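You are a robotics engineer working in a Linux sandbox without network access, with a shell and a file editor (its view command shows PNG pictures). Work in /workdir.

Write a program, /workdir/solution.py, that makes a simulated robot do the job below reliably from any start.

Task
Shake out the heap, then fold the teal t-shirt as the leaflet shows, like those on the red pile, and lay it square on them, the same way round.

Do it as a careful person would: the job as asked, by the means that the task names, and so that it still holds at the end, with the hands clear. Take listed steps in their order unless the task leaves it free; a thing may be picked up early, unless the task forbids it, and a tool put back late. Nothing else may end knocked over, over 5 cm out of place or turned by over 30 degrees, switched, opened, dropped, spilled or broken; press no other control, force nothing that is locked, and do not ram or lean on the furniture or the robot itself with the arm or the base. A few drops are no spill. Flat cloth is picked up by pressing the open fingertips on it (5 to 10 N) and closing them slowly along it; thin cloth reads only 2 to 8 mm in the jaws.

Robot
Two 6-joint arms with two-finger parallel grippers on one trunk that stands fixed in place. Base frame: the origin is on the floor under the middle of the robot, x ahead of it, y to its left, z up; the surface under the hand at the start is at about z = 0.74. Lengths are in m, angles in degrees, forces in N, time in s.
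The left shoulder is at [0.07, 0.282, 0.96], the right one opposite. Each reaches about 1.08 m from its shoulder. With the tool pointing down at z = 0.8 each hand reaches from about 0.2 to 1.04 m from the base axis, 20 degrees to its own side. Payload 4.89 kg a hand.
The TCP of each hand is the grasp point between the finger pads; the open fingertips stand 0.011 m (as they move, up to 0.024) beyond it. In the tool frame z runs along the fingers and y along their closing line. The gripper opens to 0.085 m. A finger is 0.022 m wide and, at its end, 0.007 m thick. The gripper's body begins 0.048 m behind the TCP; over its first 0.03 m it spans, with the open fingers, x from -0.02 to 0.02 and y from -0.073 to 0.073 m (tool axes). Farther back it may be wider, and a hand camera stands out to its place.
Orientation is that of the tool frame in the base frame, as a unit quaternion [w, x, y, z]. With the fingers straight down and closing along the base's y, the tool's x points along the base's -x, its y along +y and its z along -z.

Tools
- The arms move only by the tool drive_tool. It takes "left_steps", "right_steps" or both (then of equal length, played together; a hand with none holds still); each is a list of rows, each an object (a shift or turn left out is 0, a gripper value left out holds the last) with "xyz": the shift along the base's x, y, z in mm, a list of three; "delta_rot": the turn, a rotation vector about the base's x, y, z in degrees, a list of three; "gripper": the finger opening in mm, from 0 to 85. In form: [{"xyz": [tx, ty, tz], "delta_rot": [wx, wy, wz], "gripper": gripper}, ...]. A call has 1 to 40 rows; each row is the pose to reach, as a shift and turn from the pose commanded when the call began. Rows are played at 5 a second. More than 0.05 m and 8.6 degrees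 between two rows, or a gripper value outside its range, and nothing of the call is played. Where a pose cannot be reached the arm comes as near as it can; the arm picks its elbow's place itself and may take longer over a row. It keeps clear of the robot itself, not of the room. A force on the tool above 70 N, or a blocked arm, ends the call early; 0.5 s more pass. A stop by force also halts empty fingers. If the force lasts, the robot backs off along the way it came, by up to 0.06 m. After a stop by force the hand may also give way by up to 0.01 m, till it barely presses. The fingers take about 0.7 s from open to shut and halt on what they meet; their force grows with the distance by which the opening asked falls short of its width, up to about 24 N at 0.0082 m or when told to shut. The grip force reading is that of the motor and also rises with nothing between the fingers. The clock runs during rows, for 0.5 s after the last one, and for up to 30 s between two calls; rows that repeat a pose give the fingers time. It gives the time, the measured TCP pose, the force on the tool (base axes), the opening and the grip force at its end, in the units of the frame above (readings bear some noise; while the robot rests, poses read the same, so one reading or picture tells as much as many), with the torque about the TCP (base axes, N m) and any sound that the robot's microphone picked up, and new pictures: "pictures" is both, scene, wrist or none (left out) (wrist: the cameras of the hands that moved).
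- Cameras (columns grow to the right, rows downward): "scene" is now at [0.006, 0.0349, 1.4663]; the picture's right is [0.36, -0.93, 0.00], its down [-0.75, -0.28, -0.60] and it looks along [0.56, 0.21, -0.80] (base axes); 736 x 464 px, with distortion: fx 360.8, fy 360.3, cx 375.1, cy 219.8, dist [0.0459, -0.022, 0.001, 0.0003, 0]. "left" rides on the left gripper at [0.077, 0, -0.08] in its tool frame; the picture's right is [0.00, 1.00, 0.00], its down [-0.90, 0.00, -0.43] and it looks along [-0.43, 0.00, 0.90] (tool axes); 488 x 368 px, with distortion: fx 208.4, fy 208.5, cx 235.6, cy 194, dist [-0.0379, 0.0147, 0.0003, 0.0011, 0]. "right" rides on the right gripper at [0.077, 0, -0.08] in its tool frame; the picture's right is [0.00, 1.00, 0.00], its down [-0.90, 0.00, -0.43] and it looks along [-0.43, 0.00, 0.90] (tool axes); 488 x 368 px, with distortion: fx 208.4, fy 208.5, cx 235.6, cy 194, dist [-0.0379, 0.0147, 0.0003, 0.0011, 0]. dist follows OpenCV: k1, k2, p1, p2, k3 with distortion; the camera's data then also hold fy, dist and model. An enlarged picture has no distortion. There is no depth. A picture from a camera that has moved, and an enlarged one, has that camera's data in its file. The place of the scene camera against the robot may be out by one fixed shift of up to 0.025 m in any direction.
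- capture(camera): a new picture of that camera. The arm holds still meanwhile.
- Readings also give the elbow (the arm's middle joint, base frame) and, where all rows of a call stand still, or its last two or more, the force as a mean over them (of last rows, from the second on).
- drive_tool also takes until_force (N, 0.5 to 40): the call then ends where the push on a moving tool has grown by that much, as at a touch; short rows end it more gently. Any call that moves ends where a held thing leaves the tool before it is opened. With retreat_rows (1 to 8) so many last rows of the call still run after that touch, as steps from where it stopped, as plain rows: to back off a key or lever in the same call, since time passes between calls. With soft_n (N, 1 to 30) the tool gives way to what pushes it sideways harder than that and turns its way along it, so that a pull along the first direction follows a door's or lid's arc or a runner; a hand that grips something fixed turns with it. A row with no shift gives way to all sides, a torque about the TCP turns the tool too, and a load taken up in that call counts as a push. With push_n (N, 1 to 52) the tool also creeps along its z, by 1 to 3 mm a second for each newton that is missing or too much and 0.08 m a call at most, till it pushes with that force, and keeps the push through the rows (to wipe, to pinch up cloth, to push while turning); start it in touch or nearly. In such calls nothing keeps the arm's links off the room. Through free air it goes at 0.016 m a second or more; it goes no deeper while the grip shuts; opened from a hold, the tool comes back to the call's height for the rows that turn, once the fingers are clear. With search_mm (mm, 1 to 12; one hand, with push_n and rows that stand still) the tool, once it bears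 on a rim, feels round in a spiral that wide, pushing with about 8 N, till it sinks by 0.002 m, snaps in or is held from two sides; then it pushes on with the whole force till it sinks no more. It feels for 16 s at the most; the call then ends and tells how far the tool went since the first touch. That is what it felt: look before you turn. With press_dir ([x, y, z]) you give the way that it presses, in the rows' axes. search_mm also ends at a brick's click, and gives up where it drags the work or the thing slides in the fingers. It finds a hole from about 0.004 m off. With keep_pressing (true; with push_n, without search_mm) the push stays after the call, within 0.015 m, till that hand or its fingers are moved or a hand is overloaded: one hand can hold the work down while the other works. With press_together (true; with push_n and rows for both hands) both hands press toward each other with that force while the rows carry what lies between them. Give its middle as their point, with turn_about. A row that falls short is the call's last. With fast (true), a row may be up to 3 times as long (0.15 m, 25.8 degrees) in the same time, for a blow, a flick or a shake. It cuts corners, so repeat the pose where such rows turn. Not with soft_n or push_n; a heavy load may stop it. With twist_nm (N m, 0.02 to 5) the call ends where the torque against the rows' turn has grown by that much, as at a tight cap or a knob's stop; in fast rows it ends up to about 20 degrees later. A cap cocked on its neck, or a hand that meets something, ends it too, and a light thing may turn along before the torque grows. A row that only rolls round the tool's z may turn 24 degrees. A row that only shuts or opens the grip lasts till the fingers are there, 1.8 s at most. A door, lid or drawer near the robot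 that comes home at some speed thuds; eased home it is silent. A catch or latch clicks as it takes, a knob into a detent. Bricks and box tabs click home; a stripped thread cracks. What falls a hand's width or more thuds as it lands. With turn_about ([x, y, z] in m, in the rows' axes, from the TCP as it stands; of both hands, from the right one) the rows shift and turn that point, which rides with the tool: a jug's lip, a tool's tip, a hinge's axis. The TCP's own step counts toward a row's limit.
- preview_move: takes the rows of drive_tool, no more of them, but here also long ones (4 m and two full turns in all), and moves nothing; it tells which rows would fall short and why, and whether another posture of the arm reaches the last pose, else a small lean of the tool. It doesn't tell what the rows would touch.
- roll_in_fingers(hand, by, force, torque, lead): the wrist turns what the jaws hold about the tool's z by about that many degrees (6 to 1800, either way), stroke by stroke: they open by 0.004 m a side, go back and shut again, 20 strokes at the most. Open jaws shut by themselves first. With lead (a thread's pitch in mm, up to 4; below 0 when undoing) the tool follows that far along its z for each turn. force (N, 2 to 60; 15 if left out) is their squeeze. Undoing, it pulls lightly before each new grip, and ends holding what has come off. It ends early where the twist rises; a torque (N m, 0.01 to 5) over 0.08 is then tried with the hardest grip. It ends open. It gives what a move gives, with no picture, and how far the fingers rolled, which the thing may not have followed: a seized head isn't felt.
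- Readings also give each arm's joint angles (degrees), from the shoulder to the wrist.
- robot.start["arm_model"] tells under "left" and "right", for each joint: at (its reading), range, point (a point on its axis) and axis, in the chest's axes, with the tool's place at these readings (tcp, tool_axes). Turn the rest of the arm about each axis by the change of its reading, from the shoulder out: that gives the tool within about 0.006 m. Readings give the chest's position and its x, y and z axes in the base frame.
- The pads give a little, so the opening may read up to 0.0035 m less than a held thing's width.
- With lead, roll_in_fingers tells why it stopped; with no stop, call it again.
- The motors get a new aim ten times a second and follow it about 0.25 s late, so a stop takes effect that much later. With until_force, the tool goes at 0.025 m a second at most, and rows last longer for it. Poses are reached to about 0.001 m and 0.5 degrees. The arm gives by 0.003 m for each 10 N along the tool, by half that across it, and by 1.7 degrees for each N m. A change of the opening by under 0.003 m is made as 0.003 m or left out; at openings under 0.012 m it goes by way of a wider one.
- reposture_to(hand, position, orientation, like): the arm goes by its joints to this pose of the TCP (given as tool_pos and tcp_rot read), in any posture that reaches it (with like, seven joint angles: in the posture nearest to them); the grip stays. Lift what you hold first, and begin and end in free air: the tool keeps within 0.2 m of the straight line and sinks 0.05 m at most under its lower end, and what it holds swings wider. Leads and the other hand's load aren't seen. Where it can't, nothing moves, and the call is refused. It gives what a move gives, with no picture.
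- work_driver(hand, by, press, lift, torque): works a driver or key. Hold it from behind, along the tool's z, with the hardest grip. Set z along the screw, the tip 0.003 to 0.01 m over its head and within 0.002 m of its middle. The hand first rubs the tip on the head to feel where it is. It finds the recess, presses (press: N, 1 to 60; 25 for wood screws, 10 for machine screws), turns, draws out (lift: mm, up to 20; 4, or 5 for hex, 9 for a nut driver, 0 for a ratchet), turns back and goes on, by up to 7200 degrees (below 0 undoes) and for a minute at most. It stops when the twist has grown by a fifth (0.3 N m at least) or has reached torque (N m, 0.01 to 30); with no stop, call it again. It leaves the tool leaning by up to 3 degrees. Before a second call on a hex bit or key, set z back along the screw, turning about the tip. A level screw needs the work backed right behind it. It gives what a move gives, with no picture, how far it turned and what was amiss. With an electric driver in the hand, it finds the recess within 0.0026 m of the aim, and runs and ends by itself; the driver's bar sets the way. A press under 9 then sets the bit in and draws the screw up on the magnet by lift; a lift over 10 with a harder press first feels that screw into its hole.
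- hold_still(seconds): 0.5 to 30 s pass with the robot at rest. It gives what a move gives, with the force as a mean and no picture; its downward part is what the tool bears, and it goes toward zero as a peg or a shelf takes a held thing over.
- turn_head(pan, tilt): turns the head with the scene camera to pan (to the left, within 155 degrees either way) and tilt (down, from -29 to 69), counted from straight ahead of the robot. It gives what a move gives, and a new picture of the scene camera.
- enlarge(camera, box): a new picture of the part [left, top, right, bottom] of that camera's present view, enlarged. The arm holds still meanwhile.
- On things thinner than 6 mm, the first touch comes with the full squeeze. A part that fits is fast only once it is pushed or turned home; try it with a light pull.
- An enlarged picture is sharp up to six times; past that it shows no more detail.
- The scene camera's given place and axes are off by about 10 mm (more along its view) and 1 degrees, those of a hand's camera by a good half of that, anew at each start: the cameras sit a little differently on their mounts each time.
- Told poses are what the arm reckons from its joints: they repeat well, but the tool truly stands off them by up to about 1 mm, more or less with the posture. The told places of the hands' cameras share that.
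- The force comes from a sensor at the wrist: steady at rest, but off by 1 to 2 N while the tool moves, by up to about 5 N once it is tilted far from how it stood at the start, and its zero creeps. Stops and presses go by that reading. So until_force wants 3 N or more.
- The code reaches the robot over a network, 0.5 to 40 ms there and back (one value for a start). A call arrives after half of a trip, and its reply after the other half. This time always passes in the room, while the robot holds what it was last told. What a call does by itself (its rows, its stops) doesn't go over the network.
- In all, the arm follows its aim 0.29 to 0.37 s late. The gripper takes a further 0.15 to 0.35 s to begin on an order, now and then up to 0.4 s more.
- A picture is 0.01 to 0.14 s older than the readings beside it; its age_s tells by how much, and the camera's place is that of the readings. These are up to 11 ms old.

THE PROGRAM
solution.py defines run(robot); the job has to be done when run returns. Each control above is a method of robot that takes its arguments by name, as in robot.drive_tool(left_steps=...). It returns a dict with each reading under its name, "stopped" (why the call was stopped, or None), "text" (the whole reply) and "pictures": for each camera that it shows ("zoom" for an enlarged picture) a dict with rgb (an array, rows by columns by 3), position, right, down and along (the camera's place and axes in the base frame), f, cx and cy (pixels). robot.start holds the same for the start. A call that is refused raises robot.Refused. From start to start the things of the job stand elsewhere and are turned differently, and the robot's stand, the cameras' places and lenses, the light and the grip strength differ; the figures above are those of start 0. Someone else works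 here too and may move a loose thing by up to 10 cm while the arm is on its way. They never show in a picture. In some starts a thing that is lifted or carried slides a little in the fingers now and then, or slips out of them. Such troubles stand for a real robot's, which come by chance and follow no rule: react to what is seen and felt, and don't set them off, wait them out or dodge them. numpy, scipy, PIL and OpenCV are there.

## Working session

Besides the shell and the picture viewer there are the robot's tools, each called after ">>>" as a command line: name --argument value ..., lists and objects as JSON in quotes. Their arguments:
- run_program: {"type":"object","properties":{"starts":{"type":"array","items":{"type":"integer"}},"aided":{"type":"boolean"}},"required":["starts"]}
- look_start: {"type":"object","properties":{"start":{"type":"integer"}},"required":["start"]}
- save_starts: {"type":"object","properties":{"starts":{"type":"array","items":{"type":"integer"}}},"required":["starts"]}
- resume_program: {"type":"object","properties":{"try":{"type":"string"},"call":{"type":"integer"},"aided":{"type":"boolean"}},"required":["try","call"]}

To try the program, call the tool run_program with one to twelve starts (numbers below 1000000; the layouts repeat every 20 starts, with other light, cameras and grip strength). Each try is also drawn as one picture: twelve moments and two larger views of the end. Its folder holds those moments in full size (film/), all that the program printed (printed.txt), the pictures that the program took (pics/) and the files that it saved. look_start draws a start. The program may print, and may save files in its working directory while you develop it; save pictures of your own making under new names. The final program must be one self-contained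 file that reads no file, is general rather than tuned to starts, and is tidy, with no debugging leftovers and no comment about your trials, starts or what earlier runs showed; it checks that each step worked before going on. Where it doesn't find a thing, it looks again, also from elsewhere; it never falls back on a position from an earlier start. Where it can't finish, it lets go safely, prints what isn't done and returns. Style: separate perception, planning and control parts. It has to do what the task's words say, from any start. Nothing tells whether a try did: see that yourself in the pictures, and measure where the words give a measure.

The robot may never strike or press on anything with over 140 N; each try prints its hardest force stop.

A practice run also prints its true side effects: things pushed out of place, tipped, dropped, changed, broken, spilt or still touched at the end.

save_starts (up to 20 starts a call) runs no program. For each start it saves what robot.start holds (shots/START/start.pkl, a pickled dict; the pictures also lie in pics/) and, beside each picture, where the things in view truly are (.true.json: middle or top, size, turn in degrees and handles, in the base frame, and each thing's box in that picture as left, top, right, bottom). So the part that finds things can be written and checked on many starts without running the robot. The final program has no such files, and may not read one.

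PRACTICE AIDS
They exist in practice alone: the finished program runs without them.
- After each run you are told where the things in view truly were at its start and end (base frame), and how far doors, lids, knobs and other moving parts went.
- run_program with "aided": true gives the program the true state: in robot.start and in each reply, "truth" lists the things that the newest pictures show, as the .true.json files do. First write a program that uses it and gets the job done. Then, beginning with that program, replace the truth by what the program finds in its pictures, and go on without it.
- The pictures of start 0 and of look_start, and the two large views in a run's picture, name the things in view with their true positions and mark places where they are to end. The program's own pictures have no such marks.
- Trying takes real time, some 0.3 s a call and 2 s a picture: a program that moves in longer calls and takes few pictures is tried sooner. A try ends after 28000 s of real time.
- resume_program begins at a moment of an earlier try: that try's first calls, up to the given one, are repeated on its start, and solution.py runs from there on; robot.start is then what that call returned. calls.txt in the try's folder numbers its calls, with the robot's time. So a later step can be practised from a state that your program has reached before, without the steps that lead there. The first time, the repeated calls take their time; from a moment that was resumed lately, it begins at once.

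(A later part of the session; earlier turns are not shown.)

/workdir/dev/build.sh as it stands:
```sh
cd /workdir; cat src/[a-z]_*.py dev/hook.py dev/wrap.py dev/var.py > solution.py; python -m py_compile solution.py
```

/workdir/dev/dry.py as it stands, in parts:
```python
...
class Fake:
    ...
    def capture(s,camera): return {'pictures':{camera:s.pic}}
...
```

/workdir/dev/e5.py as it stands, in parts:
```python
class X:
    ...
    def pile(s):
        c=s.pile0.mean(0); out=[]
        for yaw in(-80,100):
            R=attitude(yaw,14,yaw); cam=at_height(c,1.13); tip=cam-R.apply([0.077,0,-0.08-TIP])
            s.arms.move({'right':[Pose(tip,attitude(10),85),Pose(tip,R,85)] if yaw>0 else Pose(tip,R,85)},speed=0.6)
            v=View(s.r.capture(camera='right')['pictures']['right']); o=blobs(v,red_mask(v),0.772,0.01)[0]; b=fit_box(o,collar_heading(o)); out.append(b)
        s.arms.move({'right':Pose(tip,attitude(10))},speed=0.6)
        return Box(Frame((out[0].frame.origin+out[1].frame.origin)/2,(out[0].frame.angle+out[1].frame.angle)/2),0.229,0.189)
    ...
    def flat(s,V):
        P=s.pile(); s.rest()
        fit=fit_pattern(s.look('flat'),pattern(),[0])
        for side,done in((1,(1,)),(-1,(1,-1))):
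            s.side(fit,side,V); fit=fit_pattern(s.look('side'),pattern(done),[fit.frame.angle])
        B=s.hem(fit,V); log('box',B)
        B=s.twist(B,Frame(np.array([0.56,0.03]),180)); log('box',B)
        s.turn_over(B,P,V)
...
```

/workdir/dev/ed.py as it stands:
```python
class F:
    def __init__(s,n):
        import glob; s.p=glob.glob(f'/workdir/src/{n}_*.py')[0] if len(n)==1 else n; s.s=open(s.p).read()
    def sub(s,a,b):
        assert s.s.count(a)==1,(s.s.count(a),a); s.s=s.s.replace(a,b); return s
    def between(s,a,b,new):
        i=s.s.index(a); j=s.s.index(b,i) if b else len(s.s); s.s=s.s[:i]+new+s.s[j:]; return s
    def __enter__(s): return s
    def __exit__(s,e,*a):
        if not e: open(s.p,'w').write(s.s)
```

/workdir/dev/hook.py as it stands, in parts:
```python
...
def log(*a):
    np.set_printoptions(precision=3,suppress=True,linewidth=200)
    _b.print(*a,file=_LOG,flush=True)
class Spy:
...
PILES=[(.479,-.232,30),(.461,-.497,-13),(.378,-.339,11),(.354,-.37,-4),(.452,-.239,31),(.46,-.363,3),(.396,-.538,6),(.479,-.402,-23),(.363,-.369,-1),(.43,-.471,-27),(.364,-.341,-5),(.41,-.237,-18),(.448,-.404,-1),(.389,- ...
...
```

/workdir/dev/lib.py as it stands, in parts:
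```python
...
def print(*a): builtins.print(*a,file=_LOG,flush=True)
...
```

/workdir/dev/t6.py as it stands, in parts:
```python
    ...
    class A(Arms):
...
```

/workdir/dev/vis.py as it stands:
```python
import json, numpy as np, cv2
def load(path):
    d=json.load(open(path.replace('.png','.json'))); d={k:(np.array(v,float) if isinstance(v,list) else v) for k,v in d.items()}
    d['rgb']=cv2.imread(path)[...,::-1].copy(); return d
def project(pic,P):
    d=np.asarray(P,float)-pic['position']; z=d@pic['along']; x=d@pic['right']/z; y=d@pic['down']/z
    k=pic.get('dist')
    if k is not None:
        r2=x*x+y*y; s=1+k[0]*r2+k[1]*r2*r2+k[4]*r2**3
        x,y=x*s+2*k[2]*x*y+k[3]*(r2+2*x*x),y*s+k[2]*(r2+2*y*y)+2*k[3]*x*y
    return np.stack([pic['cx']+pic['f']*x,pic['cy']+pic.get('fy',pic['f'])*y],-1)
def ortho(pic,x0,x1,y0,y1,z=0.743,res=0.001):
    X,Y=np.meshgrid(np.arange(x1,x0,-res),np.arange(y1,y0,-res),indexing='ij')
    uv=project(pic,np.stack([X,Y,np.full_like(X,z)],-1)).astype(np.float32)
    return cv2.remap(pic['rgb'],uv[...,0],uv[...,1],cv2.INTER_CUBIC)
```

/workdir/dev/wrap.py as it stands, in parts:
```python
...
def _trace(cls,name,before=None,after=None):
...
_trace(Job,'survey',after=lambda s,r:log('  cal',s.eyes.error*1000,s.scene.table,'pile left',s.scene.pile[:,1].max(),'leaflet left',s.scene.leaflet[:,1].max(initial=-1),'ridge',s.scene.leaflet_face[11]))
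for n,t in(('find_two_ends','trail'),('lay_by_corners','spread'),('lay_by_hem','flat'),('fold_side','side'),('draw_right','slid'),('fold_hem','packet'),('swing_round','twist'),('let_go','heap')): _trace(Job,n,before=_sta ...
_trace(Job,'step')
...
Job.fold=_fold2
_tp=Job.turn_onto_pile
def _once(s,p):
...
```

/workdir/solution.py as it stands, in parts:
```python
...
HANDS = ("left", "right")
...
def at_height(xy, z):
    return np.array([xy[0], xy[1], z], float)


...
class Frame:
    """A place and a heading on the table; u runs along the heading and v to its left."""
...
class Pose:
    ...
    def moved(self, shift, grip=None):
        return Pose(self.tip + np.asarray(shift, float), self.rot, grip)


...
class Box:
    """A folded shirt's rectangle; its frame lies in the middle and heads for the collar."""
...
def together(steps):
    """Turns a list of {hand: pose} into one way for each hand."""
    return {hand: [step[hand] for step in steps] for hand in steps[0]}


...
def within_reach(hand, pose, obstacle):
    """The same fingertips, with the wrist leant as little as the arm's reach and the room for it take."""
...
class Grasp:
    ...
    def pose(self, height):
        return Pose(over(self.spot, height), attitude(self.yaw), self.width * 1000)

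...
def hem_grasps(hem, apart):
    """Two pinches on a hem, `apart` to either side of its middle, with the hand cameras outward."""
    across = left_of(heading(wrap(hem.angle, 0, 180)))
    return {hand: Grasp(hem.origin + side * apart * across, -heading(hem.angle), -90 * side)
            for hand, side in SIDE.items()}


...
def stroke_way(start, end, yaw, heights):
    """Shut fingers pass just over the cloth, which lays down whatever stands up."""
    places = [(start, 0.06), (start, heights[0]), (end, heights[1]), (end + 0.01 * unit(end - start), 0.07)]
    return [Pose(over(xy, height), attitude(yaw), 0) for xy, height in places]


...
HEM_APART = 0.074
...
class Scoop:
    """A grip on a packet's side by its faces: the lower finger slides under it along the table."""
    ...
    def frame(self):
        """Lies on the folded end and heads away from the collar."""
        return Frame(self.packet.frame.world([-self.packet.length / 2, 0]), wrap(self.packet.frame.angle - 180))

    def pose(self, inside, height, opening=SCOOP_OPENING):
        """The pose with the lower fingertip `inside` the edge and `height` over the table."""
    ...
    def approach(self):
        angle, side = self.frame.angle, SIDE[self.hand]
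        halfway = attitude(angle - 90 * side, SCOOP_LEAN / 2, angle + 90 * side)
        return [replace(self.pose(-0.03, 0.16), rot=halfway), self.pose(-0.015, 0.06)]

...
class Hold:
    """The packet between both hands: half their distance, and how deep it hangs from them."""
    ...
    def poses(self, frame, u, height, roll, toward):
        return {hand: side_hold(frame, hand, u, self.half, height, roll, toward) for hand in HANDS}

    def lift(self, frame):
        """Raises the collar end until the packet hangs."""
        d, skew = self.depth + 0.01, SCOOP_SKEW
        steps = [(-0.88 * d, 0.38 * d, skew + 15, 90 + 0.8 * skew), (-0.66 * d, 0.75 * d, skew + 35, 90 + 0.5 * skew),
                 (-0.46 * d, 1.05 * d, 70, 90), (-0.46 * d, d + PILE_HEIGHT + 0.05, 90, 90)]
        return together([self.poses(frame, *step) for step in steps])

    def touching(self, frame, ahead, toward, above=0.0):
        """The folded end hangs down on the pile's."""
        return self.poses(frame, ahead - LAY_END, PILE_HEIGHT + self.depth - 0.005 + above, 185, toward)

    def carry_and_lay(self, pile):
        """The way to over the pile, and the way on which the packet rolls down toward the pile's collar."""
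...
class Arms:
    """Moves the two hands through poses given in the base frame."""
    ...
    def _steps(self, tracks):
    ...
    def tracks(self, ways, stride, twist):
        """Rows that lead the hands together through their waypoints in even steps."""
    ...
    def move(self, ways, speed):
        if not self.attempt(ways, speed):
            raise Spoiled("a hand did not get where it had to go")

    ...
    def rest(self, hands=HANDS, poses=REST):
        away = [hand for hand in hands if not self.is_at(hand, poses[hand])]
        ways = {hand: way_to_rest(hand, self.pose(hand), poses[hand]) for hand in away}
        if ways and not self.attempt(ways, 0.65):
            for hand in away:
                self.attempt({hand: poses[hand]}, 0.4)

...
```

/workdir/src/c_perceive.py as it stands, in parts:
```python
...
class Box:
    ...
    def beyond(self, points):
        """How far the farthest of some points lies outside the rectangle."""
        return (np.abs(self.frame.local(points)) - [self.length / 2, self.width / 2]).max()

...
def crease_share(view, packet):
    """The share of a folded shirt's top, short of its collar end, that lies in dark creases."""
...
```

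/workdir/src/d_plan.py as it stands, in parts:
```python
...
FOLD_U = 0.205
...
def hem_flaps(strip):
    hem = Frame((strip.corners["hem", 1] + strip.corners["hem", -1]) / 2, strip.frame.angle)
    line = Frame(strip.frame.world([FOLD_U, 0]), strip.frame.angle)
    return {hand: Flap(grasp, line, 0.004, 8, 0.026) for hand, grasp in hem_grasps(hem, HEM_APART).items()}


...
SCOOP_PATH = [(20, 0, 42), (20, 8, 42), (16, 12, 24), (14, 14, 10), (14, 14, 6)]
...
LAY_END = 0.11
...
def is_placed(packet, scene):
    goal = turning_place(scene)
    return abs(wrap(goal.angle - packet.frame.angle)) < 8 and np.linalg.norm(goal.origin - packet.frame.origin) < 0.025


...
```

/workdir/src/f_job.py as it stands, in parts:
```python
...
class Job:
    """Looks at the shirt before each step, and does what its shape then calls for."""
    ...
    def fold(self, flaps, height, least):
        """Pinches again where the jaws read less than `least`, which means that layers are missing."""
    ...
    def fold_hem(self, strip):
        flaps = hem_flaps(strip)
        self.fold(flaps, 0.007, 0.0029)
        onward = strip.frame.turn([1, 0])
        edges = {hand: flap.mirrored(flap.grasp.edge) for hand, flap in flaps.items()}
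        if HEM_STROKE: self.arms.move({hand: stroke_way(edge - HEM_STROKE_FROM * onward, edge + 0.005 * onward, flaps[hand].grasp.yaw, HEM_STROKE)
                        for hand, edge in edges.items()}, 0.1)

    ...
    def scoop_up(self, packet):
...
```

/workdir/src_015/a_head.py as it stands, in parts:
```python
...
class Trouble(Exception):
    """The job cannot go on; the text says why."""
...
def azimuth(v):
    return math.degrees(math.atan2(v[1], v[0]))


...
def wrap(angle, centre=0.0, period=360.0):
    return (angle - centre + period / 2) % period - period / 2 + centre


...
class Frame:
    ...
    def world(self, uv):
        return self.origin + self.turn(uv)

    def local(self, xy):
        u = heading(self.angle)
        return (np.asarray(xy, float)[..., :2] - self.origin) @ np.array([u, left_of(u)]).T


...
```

```bash
cd /workdir; ls runs/007_start3; sed -n 630,660p runs/007_start3/solution.py | cut -c1-220; head -c 3000 runs/007_start3/log.txt; head -c 1500 runs/007_start3/printed.txt; grep -h 'would meet' runs/016_start23/log.txt runs/016_start30/log.txt | cut -c1-200
```

```text
calls.txt
film
film.png
log.txt
pics
printed.txt
solution.py
        uv=view.project(np.stack([X,Y,np.full_like(X,z)],-1)).astype(np.float32)
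        im=cv2.remap(view.rgb,uv[...,0],uv[...,1],cv2.INTER_CUBIC)[...,::-1].copy()
        px=lambda p:np.round((np.array(centre[:2])+half-np.asarray(p)[...,:2])[...,::-1]/res).astype(np.int32)
        for m in marks: cv2.circle(im,tuple(int(v) for v in px(m)),3,(0,0,255),1)
        for l in lines: cv2.polylines(im,[px(l)],True,(255,0,255),1)
    cv2.imwrite(f's{_NS[0]:02d}_{tag}.jpg',im,[cv2.IMWRITE_JPEG_QUALITY,93])
def run(robot):
    A=Arms(robot); A.move(dict(REST),speed=0.6); first=True
    def pv(tag,ways):
        r=robot.preview_move(**A._steps(ways)); log(tag,r['text'][:330].replace('\n',' | '))
        return r
    for yc in(0.0,0.12):
      for x in(0.24,0.28,0.32,0.36,0.42,0.8):
        for lean in(45,):
            W={h:[Pose(np.array([0.5,yc+s*0.1,0.9]),attitude(-90*s)),Pose(np.array([0.5,yc+s*0.1,0.9]),attitude(-179*s,lean,90*s)),Pose(np.array([x,yc+s*0.1,0.76]),attitude(-179*s,lean,90*s))] for h,s in SIDE.items()}
            r=pv((yc,x,lean),W)
            if first: log({k:v for k,v in r.items() if k!='text'}); first=False
    for c,a in(((0.354,-0.37),-4),((0.461,-0.497),-13),((0.396,-0.538),6),((0.43,-0.471),-27),((0.56,-0.374),30),((0.41,-0.237),-18),((0.365,-0.373),-16)):
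        F=Frame(np.array(c),a)
        two=lambda u,z,roll:{h:Pose(at_height(F.world([u,s*0.06]),z),attitude(a-roll*s,50,a+90*s)) for h,s in SIDE.items()}
        K=[{h:Pose(np.array([0.5,s*0.06,1.0]),attitude(-90*s,50,90*s)) for h,s in SIDE.items()},two(-0.09,1.02,90),two(0.0,0.93,60),two(0.085,0.81,0)]
        pv(c,{h:[k[h] for k in K] for h in HANDS})
    for x in(0.24,0.27,0.3,0.35):
        for lean in(0,20): pv(('near',x,lean),{'right':[Pose(np.array([x,-0.37,0.81]),attitude(-90,lean,180))]})
(0.0, 0.24, 45) left hand would fall short: row 3 (row 3: joint 6 at its end (1 is at the shoulder); short by 0.283 m and 2.0 degrees; another posture of the arm reaches the last pose) | right hand would fall short: row 3 (row 3: joint 6 at its end (1 is at the shoulder); short by 0.283 m and 2.0 degrees; another posture of the arm reaches the la
{'stopped': None, 'left hand would fall short': 'row 3 (row 3: joint 6 at its end (1 is at the shoulder); short by 0.283 m and 2.0 degrees; another posture of the arm reaches the last pose)', 'right hand would fall short': 'row 3 (row 3: joint 6 at its end (1 is at the shoulder); short by 0.283 m and 2.0 degrees; another posture of the arm reaches the last pose)', 'truth': [{'name': 'teal t-shirt', 'centre': [0.46, 0.047, 0.742], 'corners': [[0.227, 0.212, 0.742], [0.23, -0.121, 0.742], [0.577, -0.205, 0.743], [0.573, 0.3, 0.743]], 'top_z': 0.748, 'own_corners': [[0.23, -0.121, 0.742], [0.227, 0.212, 0.742], [0.573, 0.3, 0.743], [0.577, -0.205, 0.743]], 'lies_open': 1.0, 'neck': [0.663, 0.048, 0.742]}, {'name': 'folded red t-shirt', 'centre': [0.354, -0.37, 0.771], 'size': [0.189, 0.229, 0.021], 'yaw': -94.0, 'tilt': 0, 'foot_top_z': [0.761, 0.782]}, {'name': 'folded red t-shirt', 'centre': [0.364, -0.371, 0.75], 'size': [0.189, 0.229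, 0.021], 'yaw': -96.0, 'tilt': 0, 'foot_top_z': [0.738, 0.762]}], 'pictures': {}}
(0.0, 0.28, 45) left hand would fall short: row 3 (row 3: joint 6 at its end (1 is at the shoulder); short by 0.25 m and 2.0 degrees; another posture of the arm reaches the last pose) | right hand would fall short: row 3 (row 3: joint 6 at its end (1 is at the shoulder); short by 0.25 m and 2.0 degrees; another posture of the arm reaches the last
(0.0, 0.32, 45) left hand would fall short: row 3 (row 3: joint 6 at its end (1 is at the shoulder); short by 0.217 m and 2.0 degrees; another posture of the arm reaches the last pose) | right hand would fall short: row 3 (row 3: joint 6 at its end (1 is at the shoulder); short by 0.217 m and 2.0 degrees; another posture of the arm reaches the la
(0.0, 0.36, 45) left hand would fall short: row 3 (row 3: joint 6 at its end (1 is at the shoulder); short by 0.186 m and 2.0 degrees; another posture of the arm reaches the last pose) | right hand would fall short: row 3 (row 3: joint 6 at its end (1 is at the shoulder); short by 0.186 m and 2.0 degrees; another posture of the arm reaches the la
(0.0, 0.42, 45) left hand would fall short: row 3 (row 3: joint 6 at its end (1 is at the shoulder); short by 0.151 m and 2.0 degrees; another posture of the arm reaches the last pose) | right hand would fall short: row 3 (row 3: joint 6 at its end (1 is at the shoulder); short by 0.151 m and 2.0 degrees; another posture of the arm reaches the la
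(0.0, 0.8, 45) left hand would fall short: row 3 (row 3: joint 6 at its end (1 is at the shoulder); short by 0.319 m and 2.0 degrees; no clear posture reaches the last pose from here; it does with the tool turned by [15.0, 0  #71 drive t=114.0 r=1410 l[0.277, -0.195, 0.965] F[0.1, 0.3, 1.5] o6.0 g29.6 r[0.274, -0.357, 0.964] F[1.0, 0.2, 1.3] o5.6 g29.8 >> right hand out of reach, approached as far as the arm can: row 17 
  #71 drive t=111.5 r=1467 l[0.28, -0.198, 0.965] F[3.5, 2.5, 1.0] o4.4 g34.7 r[0.273, -0.35, 0.966] F[1.6, 0.7, 1.5] o5.7 g34.8 >> right hand out of reach, approached as far as the arm can: row 18 (r
```

```bash
cd /workdir; python - <<'E'
import re,numpy as np
for s in (41,43,45,46,48,50,52,53,54,56,57,59):
    L=open(f'runs/017_start{s}/log.txt').read().split('\n'); last=None
    for l in L:
        m=re.search(r'fit \[-?1, -?1\].*\[ *(\S+) +(\S+?) *\] (\S+)$',l)
        if m: last=[float(x) for x in m.groups()]
        m=re.search(r'^ +Box\(frame=Frame\(origin=array\(\[ *(\S+) *, +(\S+?) *\]\), angle=np.float64\((\S+?)\)',l)
        if m:
            p=[float(x) for x in m.groups()]; a=np.radians(last[2]); d=np.array(p[:2])-last[:2]
            print(s,'u %.3f v %.3f turn %.1f'%(d@[np.cos(a),np.sin(a)]-0.33,d@[-np.sin(a),np.cos(a)],p[2]-last[2]),last); break
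E
grep -A12 '> fold_hem' runs/017_start46/log.txt | cut -c1-260
```

```text
41 u -0.024 v 0.000 turn -1.0 [0.312, -0.09, -0.2]
43 u -0.023 v -0.003 turn -0.0 [0.222, 0.046, 0.4]
45 u -0.020 v -0.000 turn 1.0 [0.215, 0.062, -0.7]
46 u -0.022 v -0.004 turn -1.0 [0.216, -0.056, -10.1]
48 u -0.019 v -0.000 turn 3.0 [0.195, 0.02, 0.8]
50 u -0.022 v -0.001 turn 1.5 [0.216, 0.036, 0.1]
52 u -0.019 v -0.004 turn 3.0 [0.215, 0.022, 0.1]
53 u -0.021 v -0.002 turn -0.5 [0.22, 0.053, 0.7]
54 u -0.024 v 0.001 turn 1.0 [0.318, 0.064, -1.1]
56 u -0.018 v -0.002 turn 0.5 [0.223, 0.058, -0.4]
57 u -0.022 v -0.003 turn 2.0 [0.254, 0.065, 0.4]
59 u 0.005 v -0.007 turn 5.0 [0.257, -0.003, -2.6]
> fold_hem
  #38 drive t=57.4 r=543 l[0.255, 0.009, 0.844] F[0.5, -0.3, 0.0] o29.9 g0.0 r[0.228, -0.137, 0.845] F[-0.4, 0.7, -0.2] o29.6 g0.0
  #39 drive t=58.7 r=548 l[0.255, 0.008, 0.771] F[0.2, -0.2, 0.3] o29.9 g0.0 r[0.229, -0.137, 0.771] F[-0.4, 0.3, 0.5] o29.6 g0.0
  #40 drive t=64.7 r=648 l[0.256, 0.008, 0.769] F[-0.7, -0.9, 7.9] o4.1 g11.8 r[0.23, -0.137, 0.768] F[0.7, -0.5, 7.7] o4.1 g40.0
  #41 drive t=68.3 r=753 l[0.575, -0.048, 0.788] F[-0.1, -1.0, -0.1] o3.7 g10.2 r[0.548, -0.194, 0.787] F[-0.7, 0.3, 0.8] o3.7 g39.4
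  #42 drive t=69.6 r=775 l[0.575, -0.048, 0.787] F[0.2, -0.5, -0.6] o21.8 g0.0 r[0.548, -0.194, 0.787] F[-0.6, 0.2, 0.7] o21.8 g0.1
  #43 drive t=71.2 r=797 l[0.604, -0.054, 0.847] F[0.5, -0.8, -1.1] o21.8 g0.2 r[0.578, -0.2, 0.848] F[-0.6, 0.2, -0.8] o21.8 g0.0
  #44 enlarge TRUE [[0.58, -0.164, 0.755], [0.594, -0.098, 0.773], [0.527, -0.175, 0.758], [0.524, -0.089, 0.752]] [0.638, -0.108, 0.742] top 0.789 open 0.29 box [[0.399, -0.177, 0.767], [0.626, -0.189, 0.744], [0.659, -0.056, 0.742], [0.438, -0.001, 0.744]]
> step
> look 0.02
  #45 drive t=73.2 r=811 l[0.55, 0.29, 1.225] F[-0.3, -1.0, 0.2] o21.8 g0.0 r[0.549, -0.289, 1.224] F[-0.4, 0.4, 0.0] o21.8 g0.0
  #46 capture TRUE [[0.58, -0.164, 0.755], [0.593, -0.098, 0.773], [0.527, -0.175, 0.758], [0.524, -0.089, 0.752]] [0.638, -0.108, 0.742] top 0.788 open 0.29 box [[0.4, -0.177, 0.767], [0.626, -0.189, 0.744], [0.659, -0.056, 0.742], [0.438, -0.001, 0.744]]
  #47 enlarge TRUE [[0.58, -0.164, 0.755], [0.593, -0.098, 0.773], [0.527, -0.175, 0.758], [0.524, -0.089, 0.752]] [0.638, -0.108, 0.742] top 0.788 open 0.29 box [[0.4, -0.177, 0.767], [0.626, -0.189, 0.744], [0.659, -0.056, 0.742], [0.438, -0.001, 0.744]]
```

```bash
cd /workdir; cp -r src src_017; PYTHONPATH=dev python - <<'E'
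from ed import F
with F('d') as f:
    f.between('def shoulder_gap','def within_reach','')
    f.sub('''CUFF_STROKE = (0.018, 0.014)
HEM_STROKE = (0.022, 0.017)
HEM_STROKE_FROM = 0.085
HEM_RELEASE = ((0.02, 0.006), (0.045, 0.016), (0.045, 0.06))
''','''CUFF_STROKE = (0.018, 0.014)  # the fingertips' heights at the start and the end of a stroke
HEM_STROKES = [(0.03, 0.021), (0.025, 0.018), (0.022, 0.017)]
''')
    f.between('def release_way','# ---------------------------------------------------------------- planning: turning over','''def hem_stroke_ways(hem, heights):
    """Strokes toward the collar over a hem that has been folded up; its frame heads for the collar."""
    return {hand: stroke_way(grasp.edge + 0.085 * grasp.outward, grasp.edge - 0.005 * grasp.outward, grasp.yaw, heights)
            for hand, grasp in hem_grasps(hem, HEM_APART).items()}


def release_way(pose, onward):
    """Strokes on over the tab that was held, so that it falls flat."""
    return [pose.moved(at_height(reach * onward, rise)) for reach, rise in ((0.02, 0.006), (0.045, 0.016), (0.045, 0.06))]


''')
    f.between('''    def carry_and_lay(self, pile):''','''        beside =''','''    def carry_and_lay(self, pile, ahead, toward):
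        """The way to over the pile, and the way on which the packet rolls down toward the pile's collar."""
''')
    f.sub('Frame(pile.frame.origin + [0.1, 0.18], pile.frame.angle)','Frame(pile.origin + [0.12, 0.16], pile.angle)')
    f.sub('for frame in (beside, pile.frame)]','for frame in (beside, pile)]')
    f.sub('together([self.touching(pile.frame, ahead, toward), *(self.poses(pile.frame, *step) for step in steps)])','together([self.touching(pile, ahead, toward), *(self.poses(pile, *step) for step in steps)])')
with F('e') as f:
    f.sub('''    def attempt(self, ways, speed):
        """Goes through waypoints at about `speed` m/s; True if the last ones were reached."""
        ways = {hand: [within_reach(hand, pose, self.obstacles) for pose in (way if isinstance(way, list) else [way])]
                for hand, way in ways.items()}
''','''    def reachable(self, ways):
        return {hand: [within_reach(hand, pose, self.obstacles) for pose in (way if isinstance(way, list) else [way])]
                for hand, way in ways.items()}

    def could_follow(self, ways):
        """Asks the robot, without moving, whether the hands can go through these waypoints."""
        reply = self.robot.preview_move(**self._steps(self.tracks(self.reachable(ways), 0.08, 20.0)))
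        return not any(f"{hand} hand would fall short" in reply for hand in ways)

    def attempt(self, ways, speed):
        """Goes through waypoints at about `speed` m/s; True if the last ones were reached."""
        ways = self.reachable(ways)
''')
E
cat > dev/p1.py <<'E'
def run(robot):
    robot=Spy(robot); A=Arms(robot); H=Hold(.076,.1545); F0=Frame(np.array([.66,.03]),4)
    A.rest()
    P=Box(Frame(np.array([.54,.03]),184),.24,.184)
    A.move({h:Scoop(P,h).approach()[0] for h in HANDS},0.5)
    A.move({h:w[-1] for h,w in H.lift(F0).items()},0.4)
    for k,(x,y,a) in enumerate(PILES+[(.33,-.35,0),(.35,-.27,-20),(.35,-.5,20)]):
        out=[]
        for toward in (85,75,65,55,45):
            def ok(ahead):
                c,l=H.carry_and_lay(Frame(np.array([x,y]),a),ahead,toward); return A.could_follow({h:c[h]+l[h] for h in HANDS})
            if ok(-0.015): out.append(-15); continue
            lo,hi=-15,81
            while hi-lo>3:
                m=(lo+hi)//2
                if ok(m/1000): hi=m
                else: lo=m
            out.append(hi)
        log('RESULT',k,(x,y,a),out)
E
cat src/[a-z]_*.py dev/hook.py dev/p1.py > solution.py; python -m py_compile solution.py
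```

```text
(no output)
```

>>> run_program --starts '[3]'

```text
start 3: the program ran to its end; ended at 13 s after 368 calls; force stops 0; side effects: none; picture: runs/018_start3/film.png
truly, at the start (base frame, m): teal t-shirt middle [0.46, 0.047, 0.742], its own corners (two of the hem, then the upper outer ends) [[0.23, -0.121, 0.742], [0.227, 0.212, 0.742], [0.573, 0.3, 0.743], [0.577, -0.205, 0.743]], the middle of its top edge [0.663, 0.048, 0.742], 100% lying open; t-shirt leaflet middle [0.771, -0.389, 0.873], turned -95.0 degrees; folded red t-shirt middle [0.354, -0.37, 0.771], turned -94.0 degrees; folded red t-shirt middle [0.364, -0.371, 0.75], turned -96.0 degrees
truly, at the end (base frame, m): teal t-shirt middle [0.46, 0.047, 0.742], its own corners (two of the hem, then the upper outer ends) [[0.23, -0.121, 0.742], [0.227, 0.212, 0.742], [0.573, 0.3, 0.743], [0.577, -0.205, 0.743]], the middle of its top edge [0.663, 0.048, 0.742], 100% lying open; t-shirt leaflet middle [0.771, -0.389, 0.873], turned -95.0 degrees
```

```bash
cd /workdir; grep RESULT runs/018_start3/log.txt; grep preview runs/018_start3/log.txt | sed 's/.*preview//; s/row [0-9]*//g; s/short by [0-9.]* m and [0-9.]* degrees//g' | cut -c1-150 | sort | uniq -c | sort -rn | head
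```

```text
RESULT 0 (0.479, -0.232, 30) [-15, -15, -15, -15, -15]
RESULT 1 (0.461, -0.497, -13) [-15, -15, -15, -15, -15]
RESULT 2 (0.378, -0.339, 11) [-12, -9, -9, -15, -15]
RESULT 3 (0.354, -0.37, -4) [27, 15, -3, -9, -6]
RESULT 4 (0.452, -0.239, 31) [-15, -15, -15, -15, -15]
RESULT 5 (0.46, -0.363, 3) [-15, -15, -15, -15, -15]
RESULT 6 (0.396, -0.538, 6) [81, 75, 33, -15, -15]
RESULT 7 (0.479, -0.402, -23) [-15, -15, -15, -15, -15]
RESULT 8 (0.363, -0.369, -1) [9, -6, -12, -9, -9]
RESULT 9 (0.43, -0.471, -27) [-15, -15, -15, -15, -15]
RESULT 10 (0.364, -0.341, -5) [30, 21, 6, -9, -15]
RESULT 11 (0.41, -0.237, -18) [66, 36, 3, -15, -15]
RESULT 12 (0.448, -0.404, -1) [-15, -15, -15, -15, -15]
RESULT 13 (0.389, -0.342, 20) [42, 21, 3, -15, -15]
RESULT 14 (0.538, -0.348, 17) [-15, -15, -15, -15, -15]
RESULT 15 (0.411, -0.362, -9) [-12, -15, -15, -15, -15]
RESULT 16 (0.453, -0.395, 25) [51, 30, 3, -15, -15]
RESULT 17 (0.56, -0.374, 30) [-15, -15, -15, -15, -15]
RESULT 18 (0.365, -0.373, -16) [48, 36, 27, 12, 0]
RESULT 19 (0.401, -0.394, -4) [-15, -15, -15, -15, -15]
RESULT 20 (0.33, -0.35, 0) [48, 33, 18, 12, 12]
RESULT 21 (0.35, -0.27, -20) [81, 81, 60, 45, 33]
RESULT 22 (0.35, -0.5, 20) [81, 81, 81, 69, 57]
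    195  every is in reach
     28  left hand would fall short:  (: the arm would meet the other arm; ; another posture of the arm reaches the last pose) | right hand would fall short: 
     27  right hand would fall short: , 10 (: the arm would meet the robot's body; ; another posture of the arm reaches the last pose)
     17  left hand would fall short:  (: the arm would meet the other arm; ; another posture of the arm reaches the last pose)
     11  left hand would fall short: , 10 (: the arm would meet the other arm; ; another posture of the arm reaches the last pose)
     10  right hand would fall short: , 11 (: the arm would meet the robot's body; ; another posture of the arm reaches the last pose)
      9  right hand would fall short: , 9, 10, 11, 12, 13, 14 (: the arm would meet the robot's body; ; another posture of the arm reaches the last pose)
      9  right hand would fall short:  (: the arm would meet the robot's body; ; another posture of the arm reaches the last pose)
      9  left hand would fall short: , 10 (: the arm would meet the other arm; ; another posture of the arm reaches the last pose) | right hand would fall sho
      7  left hand would fall short: , 9, 10, 11, 12 (: the arm would meet the other arm; ; another posture of the arm reaches the last pose) | right hand wou
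```

```bash
cd /workdir; PYTHONPATH=dev python - <<'E'
from ed import F
with F('d') as f:
    f.sub('''LAY_END = 0.11
''','''LAY_END = 0.11
# How far ahead of the pile's folded end the hands begin the lay, and where their wrists lean; the best first.
LAY_CHOICES = list(itertools.product((0.015, 0.025, 0.04, 0.06), (75, 65, 55, 45)))
BODY_MARGIN = 0.015
''')
    f.sub('SCOOP_PATH = [(20, 0, 42), (20, 8, 42), (16, 12, 24), (14, 14, 10), (14, 14, 6)]','SCOOP_PATH = [(26, 0, 48), (26, 22, 48), (18, 24, 30), (15, 24, 12), (15, 24, 6)]')
with F('f') as f:
    f.sub('''        self.hem_lays = 0     # lays by the whole hem in a row
''','''        self.hem_lays = 0     # lays by the whole hem in a row
        self.strokes = 0      # strokes over the hem since it was folded up
''')
    f.sub('''        elif not is_placed(shape, self.scene):''','''        elif self.strokes < len(HEM_STROKES) and crease_share(self.view, shape) > SMOOTH_SHARE:
            self.stroke_hem(Frame(shape.frame.world([shape.length / 2 - 0.035, 0]), shape.frame.angle))
        elif not is_placed(shape, self.scene):''')
    f.sub('''        return packet if sized and packet.beyond(outline) < 0.015 and crease_share(self.view, packet) < 0.03 else None''','''        mendable = self.strokes < len(HEM_STROKES) or crease_share(self.view, packet) < CREASED_SHARE
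        return packet if sized and packet.beyond(outline) < 0.015 and mendable else None''')
    f.sub('''PACKET_SLACK = 0.003
''','''PACKET_SLACK = 0.003
SMOOTH_SHARE, CREASED_SHARE = 0.012, 0.035
''')
    f.sub(''', *([HEM_RELEASE] if self.folds == 3 else []))
                        for hand, flap in flaps.items()}, 0.12)''',''')
                        for hand, flap in flaps.items()}, 0.12)''')
    f.between('    def fold_hem','    # ---- turning over','''    def fold_hem(self, strip):
        self.strokes = 0
        self.fold(hem_flaps(strip), 0.007, 0.0029)
        self.stroke_hem(Frame(strip.frame.world([2 * FOLD_U, 0]), strip.frame.angle))

    def stroke_hem(self, hem):
        """Each stroke goes a little lower than the one before."""
        ways = hem_stroke_ways(hem, HEM_STROKES[self.strokes])
        self.strokes += 1
        self.arms.move({hand: way[0] for hand, way in ways.items()}, 0.4)
        self.arms.move(ways, 0.1)

''')
    f.between('    def turn_onto_pile','        self.arms.move(carry','''    def choose_lay(self, hold):
        """The best carry and lay that keep the hands clear of the robot's own shoulder."""
        for ahead, toward in LAY_CHOICES:
            carry, lay = hold.carry_and_lay(self.pile.frame, ahead - BODY_MARGIN, toward)
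            if self.arms.could_follow({hand: carry[hand] + lay[hand] for hand in HANDS}):
                return hold.carry_and_lay(self.pile.frame, ahead, toward)
        raise Trouble("the hands cannot get over the pile")

    def turn_onto_pile(self, packet):
        frame, hold = self.scoop_up(packet)
        self.folds = 0
        self.arms.move(hold.lift(frame), 0.2)
        carry, lay = self.choose_lay(hold)
''')
E
python - <<'E'
s=open('dev/wrap.py').read()
s=s.replace("('fold_hem','packet'),","('fold_hem','packet'),('stroke_hem','packet'),")
s=s.replace("_tp=Job.turn_onto_pile","_trace(Job,'choose_lay',after=lambda s,r,h:log('  LAY u %.3f toward %.0f'%(s.pile.frame.local(r[1]['left'][0].tip)[0]+LAY_END,wrap(azimuth(-r[1]['left'][0].rot.apply([0,0,1]))-s.pile.frame.angle))))\n_tp=Job.turn_onto_pile")
open('dev/wrap.py','w').write(s)
E
cat > dev/var.py <<'E'
COMMON=dict(ONCE=False,cap=380)
QA=[(26,0,48),(26,22,48),(18,24,30),(15,24,12),(15,24,6)]
QB=[(30,0,48),(30,28,48),(22,30,30),(17,30,12),(17,30,6)]
QC=[(28,0,48),(26,22,48),(23,24,30),(21,24,12),(21,24,6)]
QD=[(34,0,50),(32,20,50),(24,32,40),(18,36,24),(16,36,10),(16,36,6)]
VAR={k:dict(SCOOP_PATH=q) for q,ks in((QA,(0,7,3)),(QB,(2,18)),(QC,(9,11,10)),(QD,(4,15))) for k in ks}
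E
sh dev/build.sh; cat dev/dry.py | head -60; python dev/dry.py 2>&1 | tail -20
```

```text
# kinematic dry run of the planning and control code with made-up outlines
import sys,glob,pickle; sys.path.insert(0,'dev')
exec(''.join(open(f).read() for f in sorted(glob.glob('src/[a-z]_*.py'))))
from vis import load
class Fake:
    class Refused(Exception): pass
    def __init__(s):
        s.start={}; s.t=0
        for h in HANDS: s.start.update({h+'_tool_pos':REST[h].tcp,h+'_tcp_rot':[0,0,1,0],h+'_opening':0.085})
        s.start['stopped']=None; s.r=dict(s.start); s.pic=load(sorted(glob.glob('runs/008_start3/pics/*scene*.png'))[-1])
    def drive_tool(s,fast=False,**k):
        r=dict(s.r)
        for h in HANDS:
            rows=k.get(h+'_steps')
            if not rows: continue
            assert 1<=len(rows)<=40
            w,x,y,z=r[h+'_tcp_rot']; R=Rotation.from_quat([x,y,z,w]); P=np.array(r[h+'_tool_pos']); lp,lr=np.zeros(3),Rotation.identity(); st=[]
            for row in rows:
                p,q=np.array(row['xyz'])/1000,Rotation.from_rotvec(row['delta_rot'],degrees=True); m=3 if fast else 1
                assert np.linalg.norm(p-lp)<0.05*m and np.degrees((q*lr.inv()).magnitude())<8.6*m,(p-lp,fast)
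                lp,lr=p,q; st.append(stretch(h,Pose(P+p+(q*R).apply([0,0,TIP]),q*R)))
                c=clearance(h,Pose(P+p+(q*R).apply([0,0,TIP]),q*R),j.arms.obstacles)
                if c<0.062: print('  close',h,round(c,3),(P+p).round(2),[f.name for f in __import__('traceback').extract_stack()][-6:-2])
                if 'gripper' in row: r[h+'_opening']=max(0.003,row['gripper']/1000)
            if max(st)>0.815 or min(st)<0.14: print('  reach',h,round(min(st),3),round(max(st),3),(P+p).round(2),[f.name for f in __import__('traceback').extract_stack()][-6:-2])
            x,y,z,w=(q*R).as_quat(); r[h+'_tcp_rot']=[w,x,y,z]; r[h+'_tool_pos']=P+p; n=len(rows)
        s.t+=n*0.2+0.5; s.r=r; return r
    def capture(s,camera): return {'pictures':{camera:s.pic}}
    def enlarge(s,**k): return {'pictures':{'zoom':s.pic}}
def poly(F,folded=()): return resample(F.world(np.array(list(pattern(folded).values()))))
exec(open('dev/var.py').read())
_wr=within_reach
def within_reach(h,p,o):
    r=_wr(h,p,o); a=np.degrees((r.rot*p.rot.inv()).magnitude())
    if a>1 and clearance(h,p,o)<ARM_CLEARANCE: print('    leant',h,round(a),p.tip.round(2),'gap %.3f'%clearance(h,p,o),[f.name for f in __import__('traceback').extract_stack()][-7:-3])
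    return r
for near,left,pc,pa,lc,la,flip in((0.204,0.6,(0.41,-0.237),-18,(0.731,-0.302),9,0),(0.204,0.6,(0.41,-0.237),-18,(0.731,-0.302),9,1),(0.28,0.62,(0.48,-0.23),30,(0.818,-0.356),-4,1),(0.2,0.42,(0.4,-0.54),6,(0.783,-0.426),5,0),(0.3,0.45,(0.56,-0.37),30,(0.84,-0.349),-2,1),(0.2,0.45,(0.46,-0.363),3,(0.766,-0.338),-5,0),(0.2,0.45,(0.479,-0.402),-23,(0.761,-0.515),-3,0),(0.2,0.6,(0.411,-0.362),-9,(0.749,-0.272),2,1)):
    r=Fake(); j=Job(r); j.eyes.wide=r.pic; j.view=View(r.pic); P=Box(Frame(np.array(pc),pa),.229,.189)
    j.scene=Scene(Table(near,near+.7,left),resample(Box(Frame(np.array(lc),la),.193,.42).corners(),0.01),resample(P.corners())); j.arms.obstacles=j.scene.obstacles
    y=spread_line(j.scene); x0=hem_line(j.scene,1 if flip else -1)+(0.025 if flip else -0.025); F=Frame(np.array([x0,y]),180*flip); print('case',near,y,F,'gap %.3f'%clearance('right',Pose(over((.722,.024),0),attitude()),j.arms.obstacles))
    heap=resample(np.array([[near+.12,.2],[near+.12,.38],[near+.33,.38],[near+.33,.2]])); tr=resample(np.array([[near+.24,.35],[near+.14,0.1],[near+.24,-.06],[near+.34,0.1]]))
    rt=1 if flip else -1; sh=folding_shift(fit_pattern(poly(F,[rt]),[rt],[F.angle]),j.scene); F2=Frame(F.origin+(0 if sh is None else sh),F.angle)
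    B=Box(Frame(F2.world([.33,0]),F.angle),.225,.188); T=Box(turning_place(j.scene),.225,.188)
    diag=resample(np.array([[.36,y+.24],[.36,y-.24],[.68,y-.12],[.62,y+.12]]))
    seq=[heap,tr,tr,diag,resample(np.array([[.68,y+.166],[.68,y-.166],[.45,y-.166],[.36,y-.25],[.36,y+.25],[.45,y+.166]])),poly(F),poly(F,[rt])]+([poly(F2,[rt])] if sh is not None else [])+[poly(F2,[1,-1]),resample(B.corners())]+([] if is_placed(B,j.scene) else [resample(T.corners())])+[resample(T.corners())]
    def look(height=0,hands=HANDS): j.arms.rest(hands); return seq.pop(0)
    def measure(spot,mask,h):
        for yaw in(-80,100): pose=viewing_pose(spot,yaw); j.arms.move({"right": [replace(pose, rot=attitude(10)), pose] if yaw > 0 else pose}, 0.6)
        return [resample(P.corners())]*2
    j.look=look; j.measure=measure; j.survey=lambda:None; collar_heading=lambda o:pa; find_hem_corner=lambda v,o:None; crease_share=lambda v,b:0; blobs=lambda *a:[]; collar_points=lambda o,f:COLLAR_POINTS
    shares=[0.0 if flip else 0.02,0,0.1]; print_share=lambda v:shares.pop(0)
    while not j.done: j.step()
    print('done',r.t,len(seq))
case 0.204 0.17263925265707358 Frame(origin=array([0.3277371 , 0.17263925]), angle=0) gap 0.052
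    leant left 4 [0.73 0.43 1.11] gap 0.067 ['step', 'shake_out', 'lay_by_corners', 'move']
    leant right 4 [ 0.73 -0.08  1.11] gap 0.068 ['step', 'shake_out', 'lay_by_corners', 'move']
    leant left 4 [0.73 0.43 1.11] gap 0.067 ['step', 'shake_out', 'lay_by_corners', 'move']
    leant right 4 [ 0.73 -0.08  1.11] gap 0.068 ['step', 'shake_out', 'lay_by_corners', 'move']
    leant left 40 [0.82 0.31 1.2 ] gap 0.011 ['step', 'shake_out', 'lay_by_hem', 'move']
    leant left 16 [0.76 0.31 1.13] gap 0.036 ['step', 'shake_out', 'lay_by_hem', 'move']
    leant right 40 [0.82 0.03 1.2 ] gap 0.021 ['step', 'shake_out', 'lay_by_hem', 'move']
    leant right 18 [0.76 0.03 1.13] gap 0.035 ['step', 'shake_out', 'lay_by_hem', 'move']
    leant right 4 [ 0.64 -0.05  0.74] gap 0.064 ['fold_side', 'fold', 'pinch', 'move']
Traceback (most recent call last):
  File "/workdir/dev/dry.py", line 52, in <module>
    while not j.done: j.step()
                      ~~~~~~^^
  File "<string>", line 1235, in step
  File "<string>", line 1535, in turn_onto_pile
  File "<string>", line 1527, in choose_lay
  File "<string>", line 1088, in could_follow
AttributeError: 'Fake' object has no attribute 'preview_move'
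```

```bash
cd /workdir; python - <<'E'
s=open('dev/dry.py').read()
s=s.replace("    def capture(s,camera)","    def preview_move(s,**k):\n        assert all(len(v)<=40 for v in k.values()); return {}\n    def capture(s,camera)")
open('dev/dry.py','w').write(s)
E
python dev/dry.py 2>&1 | grep -v leant | tail -30
```

```text
case 0.204 0.17263925265707358 Frame(origin=array([0.3277371 , 0.17263925]), angle=0) gap 0.052
done 190.29999999999987 0
case 0.204 0.17263925265707358 Frame(origin=array([0.697     , 0.17263925]), angle=180) gap 0.052
done 186.89999999999986 0
case 0.28 0.19408940065762942 Frame(origin=array([0.773    , 0.1940894]), angle=180) gap 0.163
done 185.89999999999992 0
case 0.2 0.05 Frame(origin=array([0.285, 0.05 ]), angle=0) gap 0.122
done 183.39999999999992 0
case 0.3 0.11399557862888396 Frame(origin=array([0.793     , 0.11399558]), angle=180) gap 0.176
done 186.8999999999999 0
case 0.2 0.1290013255751819 Frame(origin=array([0.30382895, 0.12900133]), angle=0) gap 0.119
done 190.6999999999999 0
case 0.2 0.05 Frame(origin=array([0.285, 0.05 ]), angle=0) gap 0.138
done 182.99999999999994 0
case 0.2 0.19123987510580143 Frame(origin=array([0.74021053, 0.19123988]), angle=180) gap 0.087
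done 187.4999999999999 0
```

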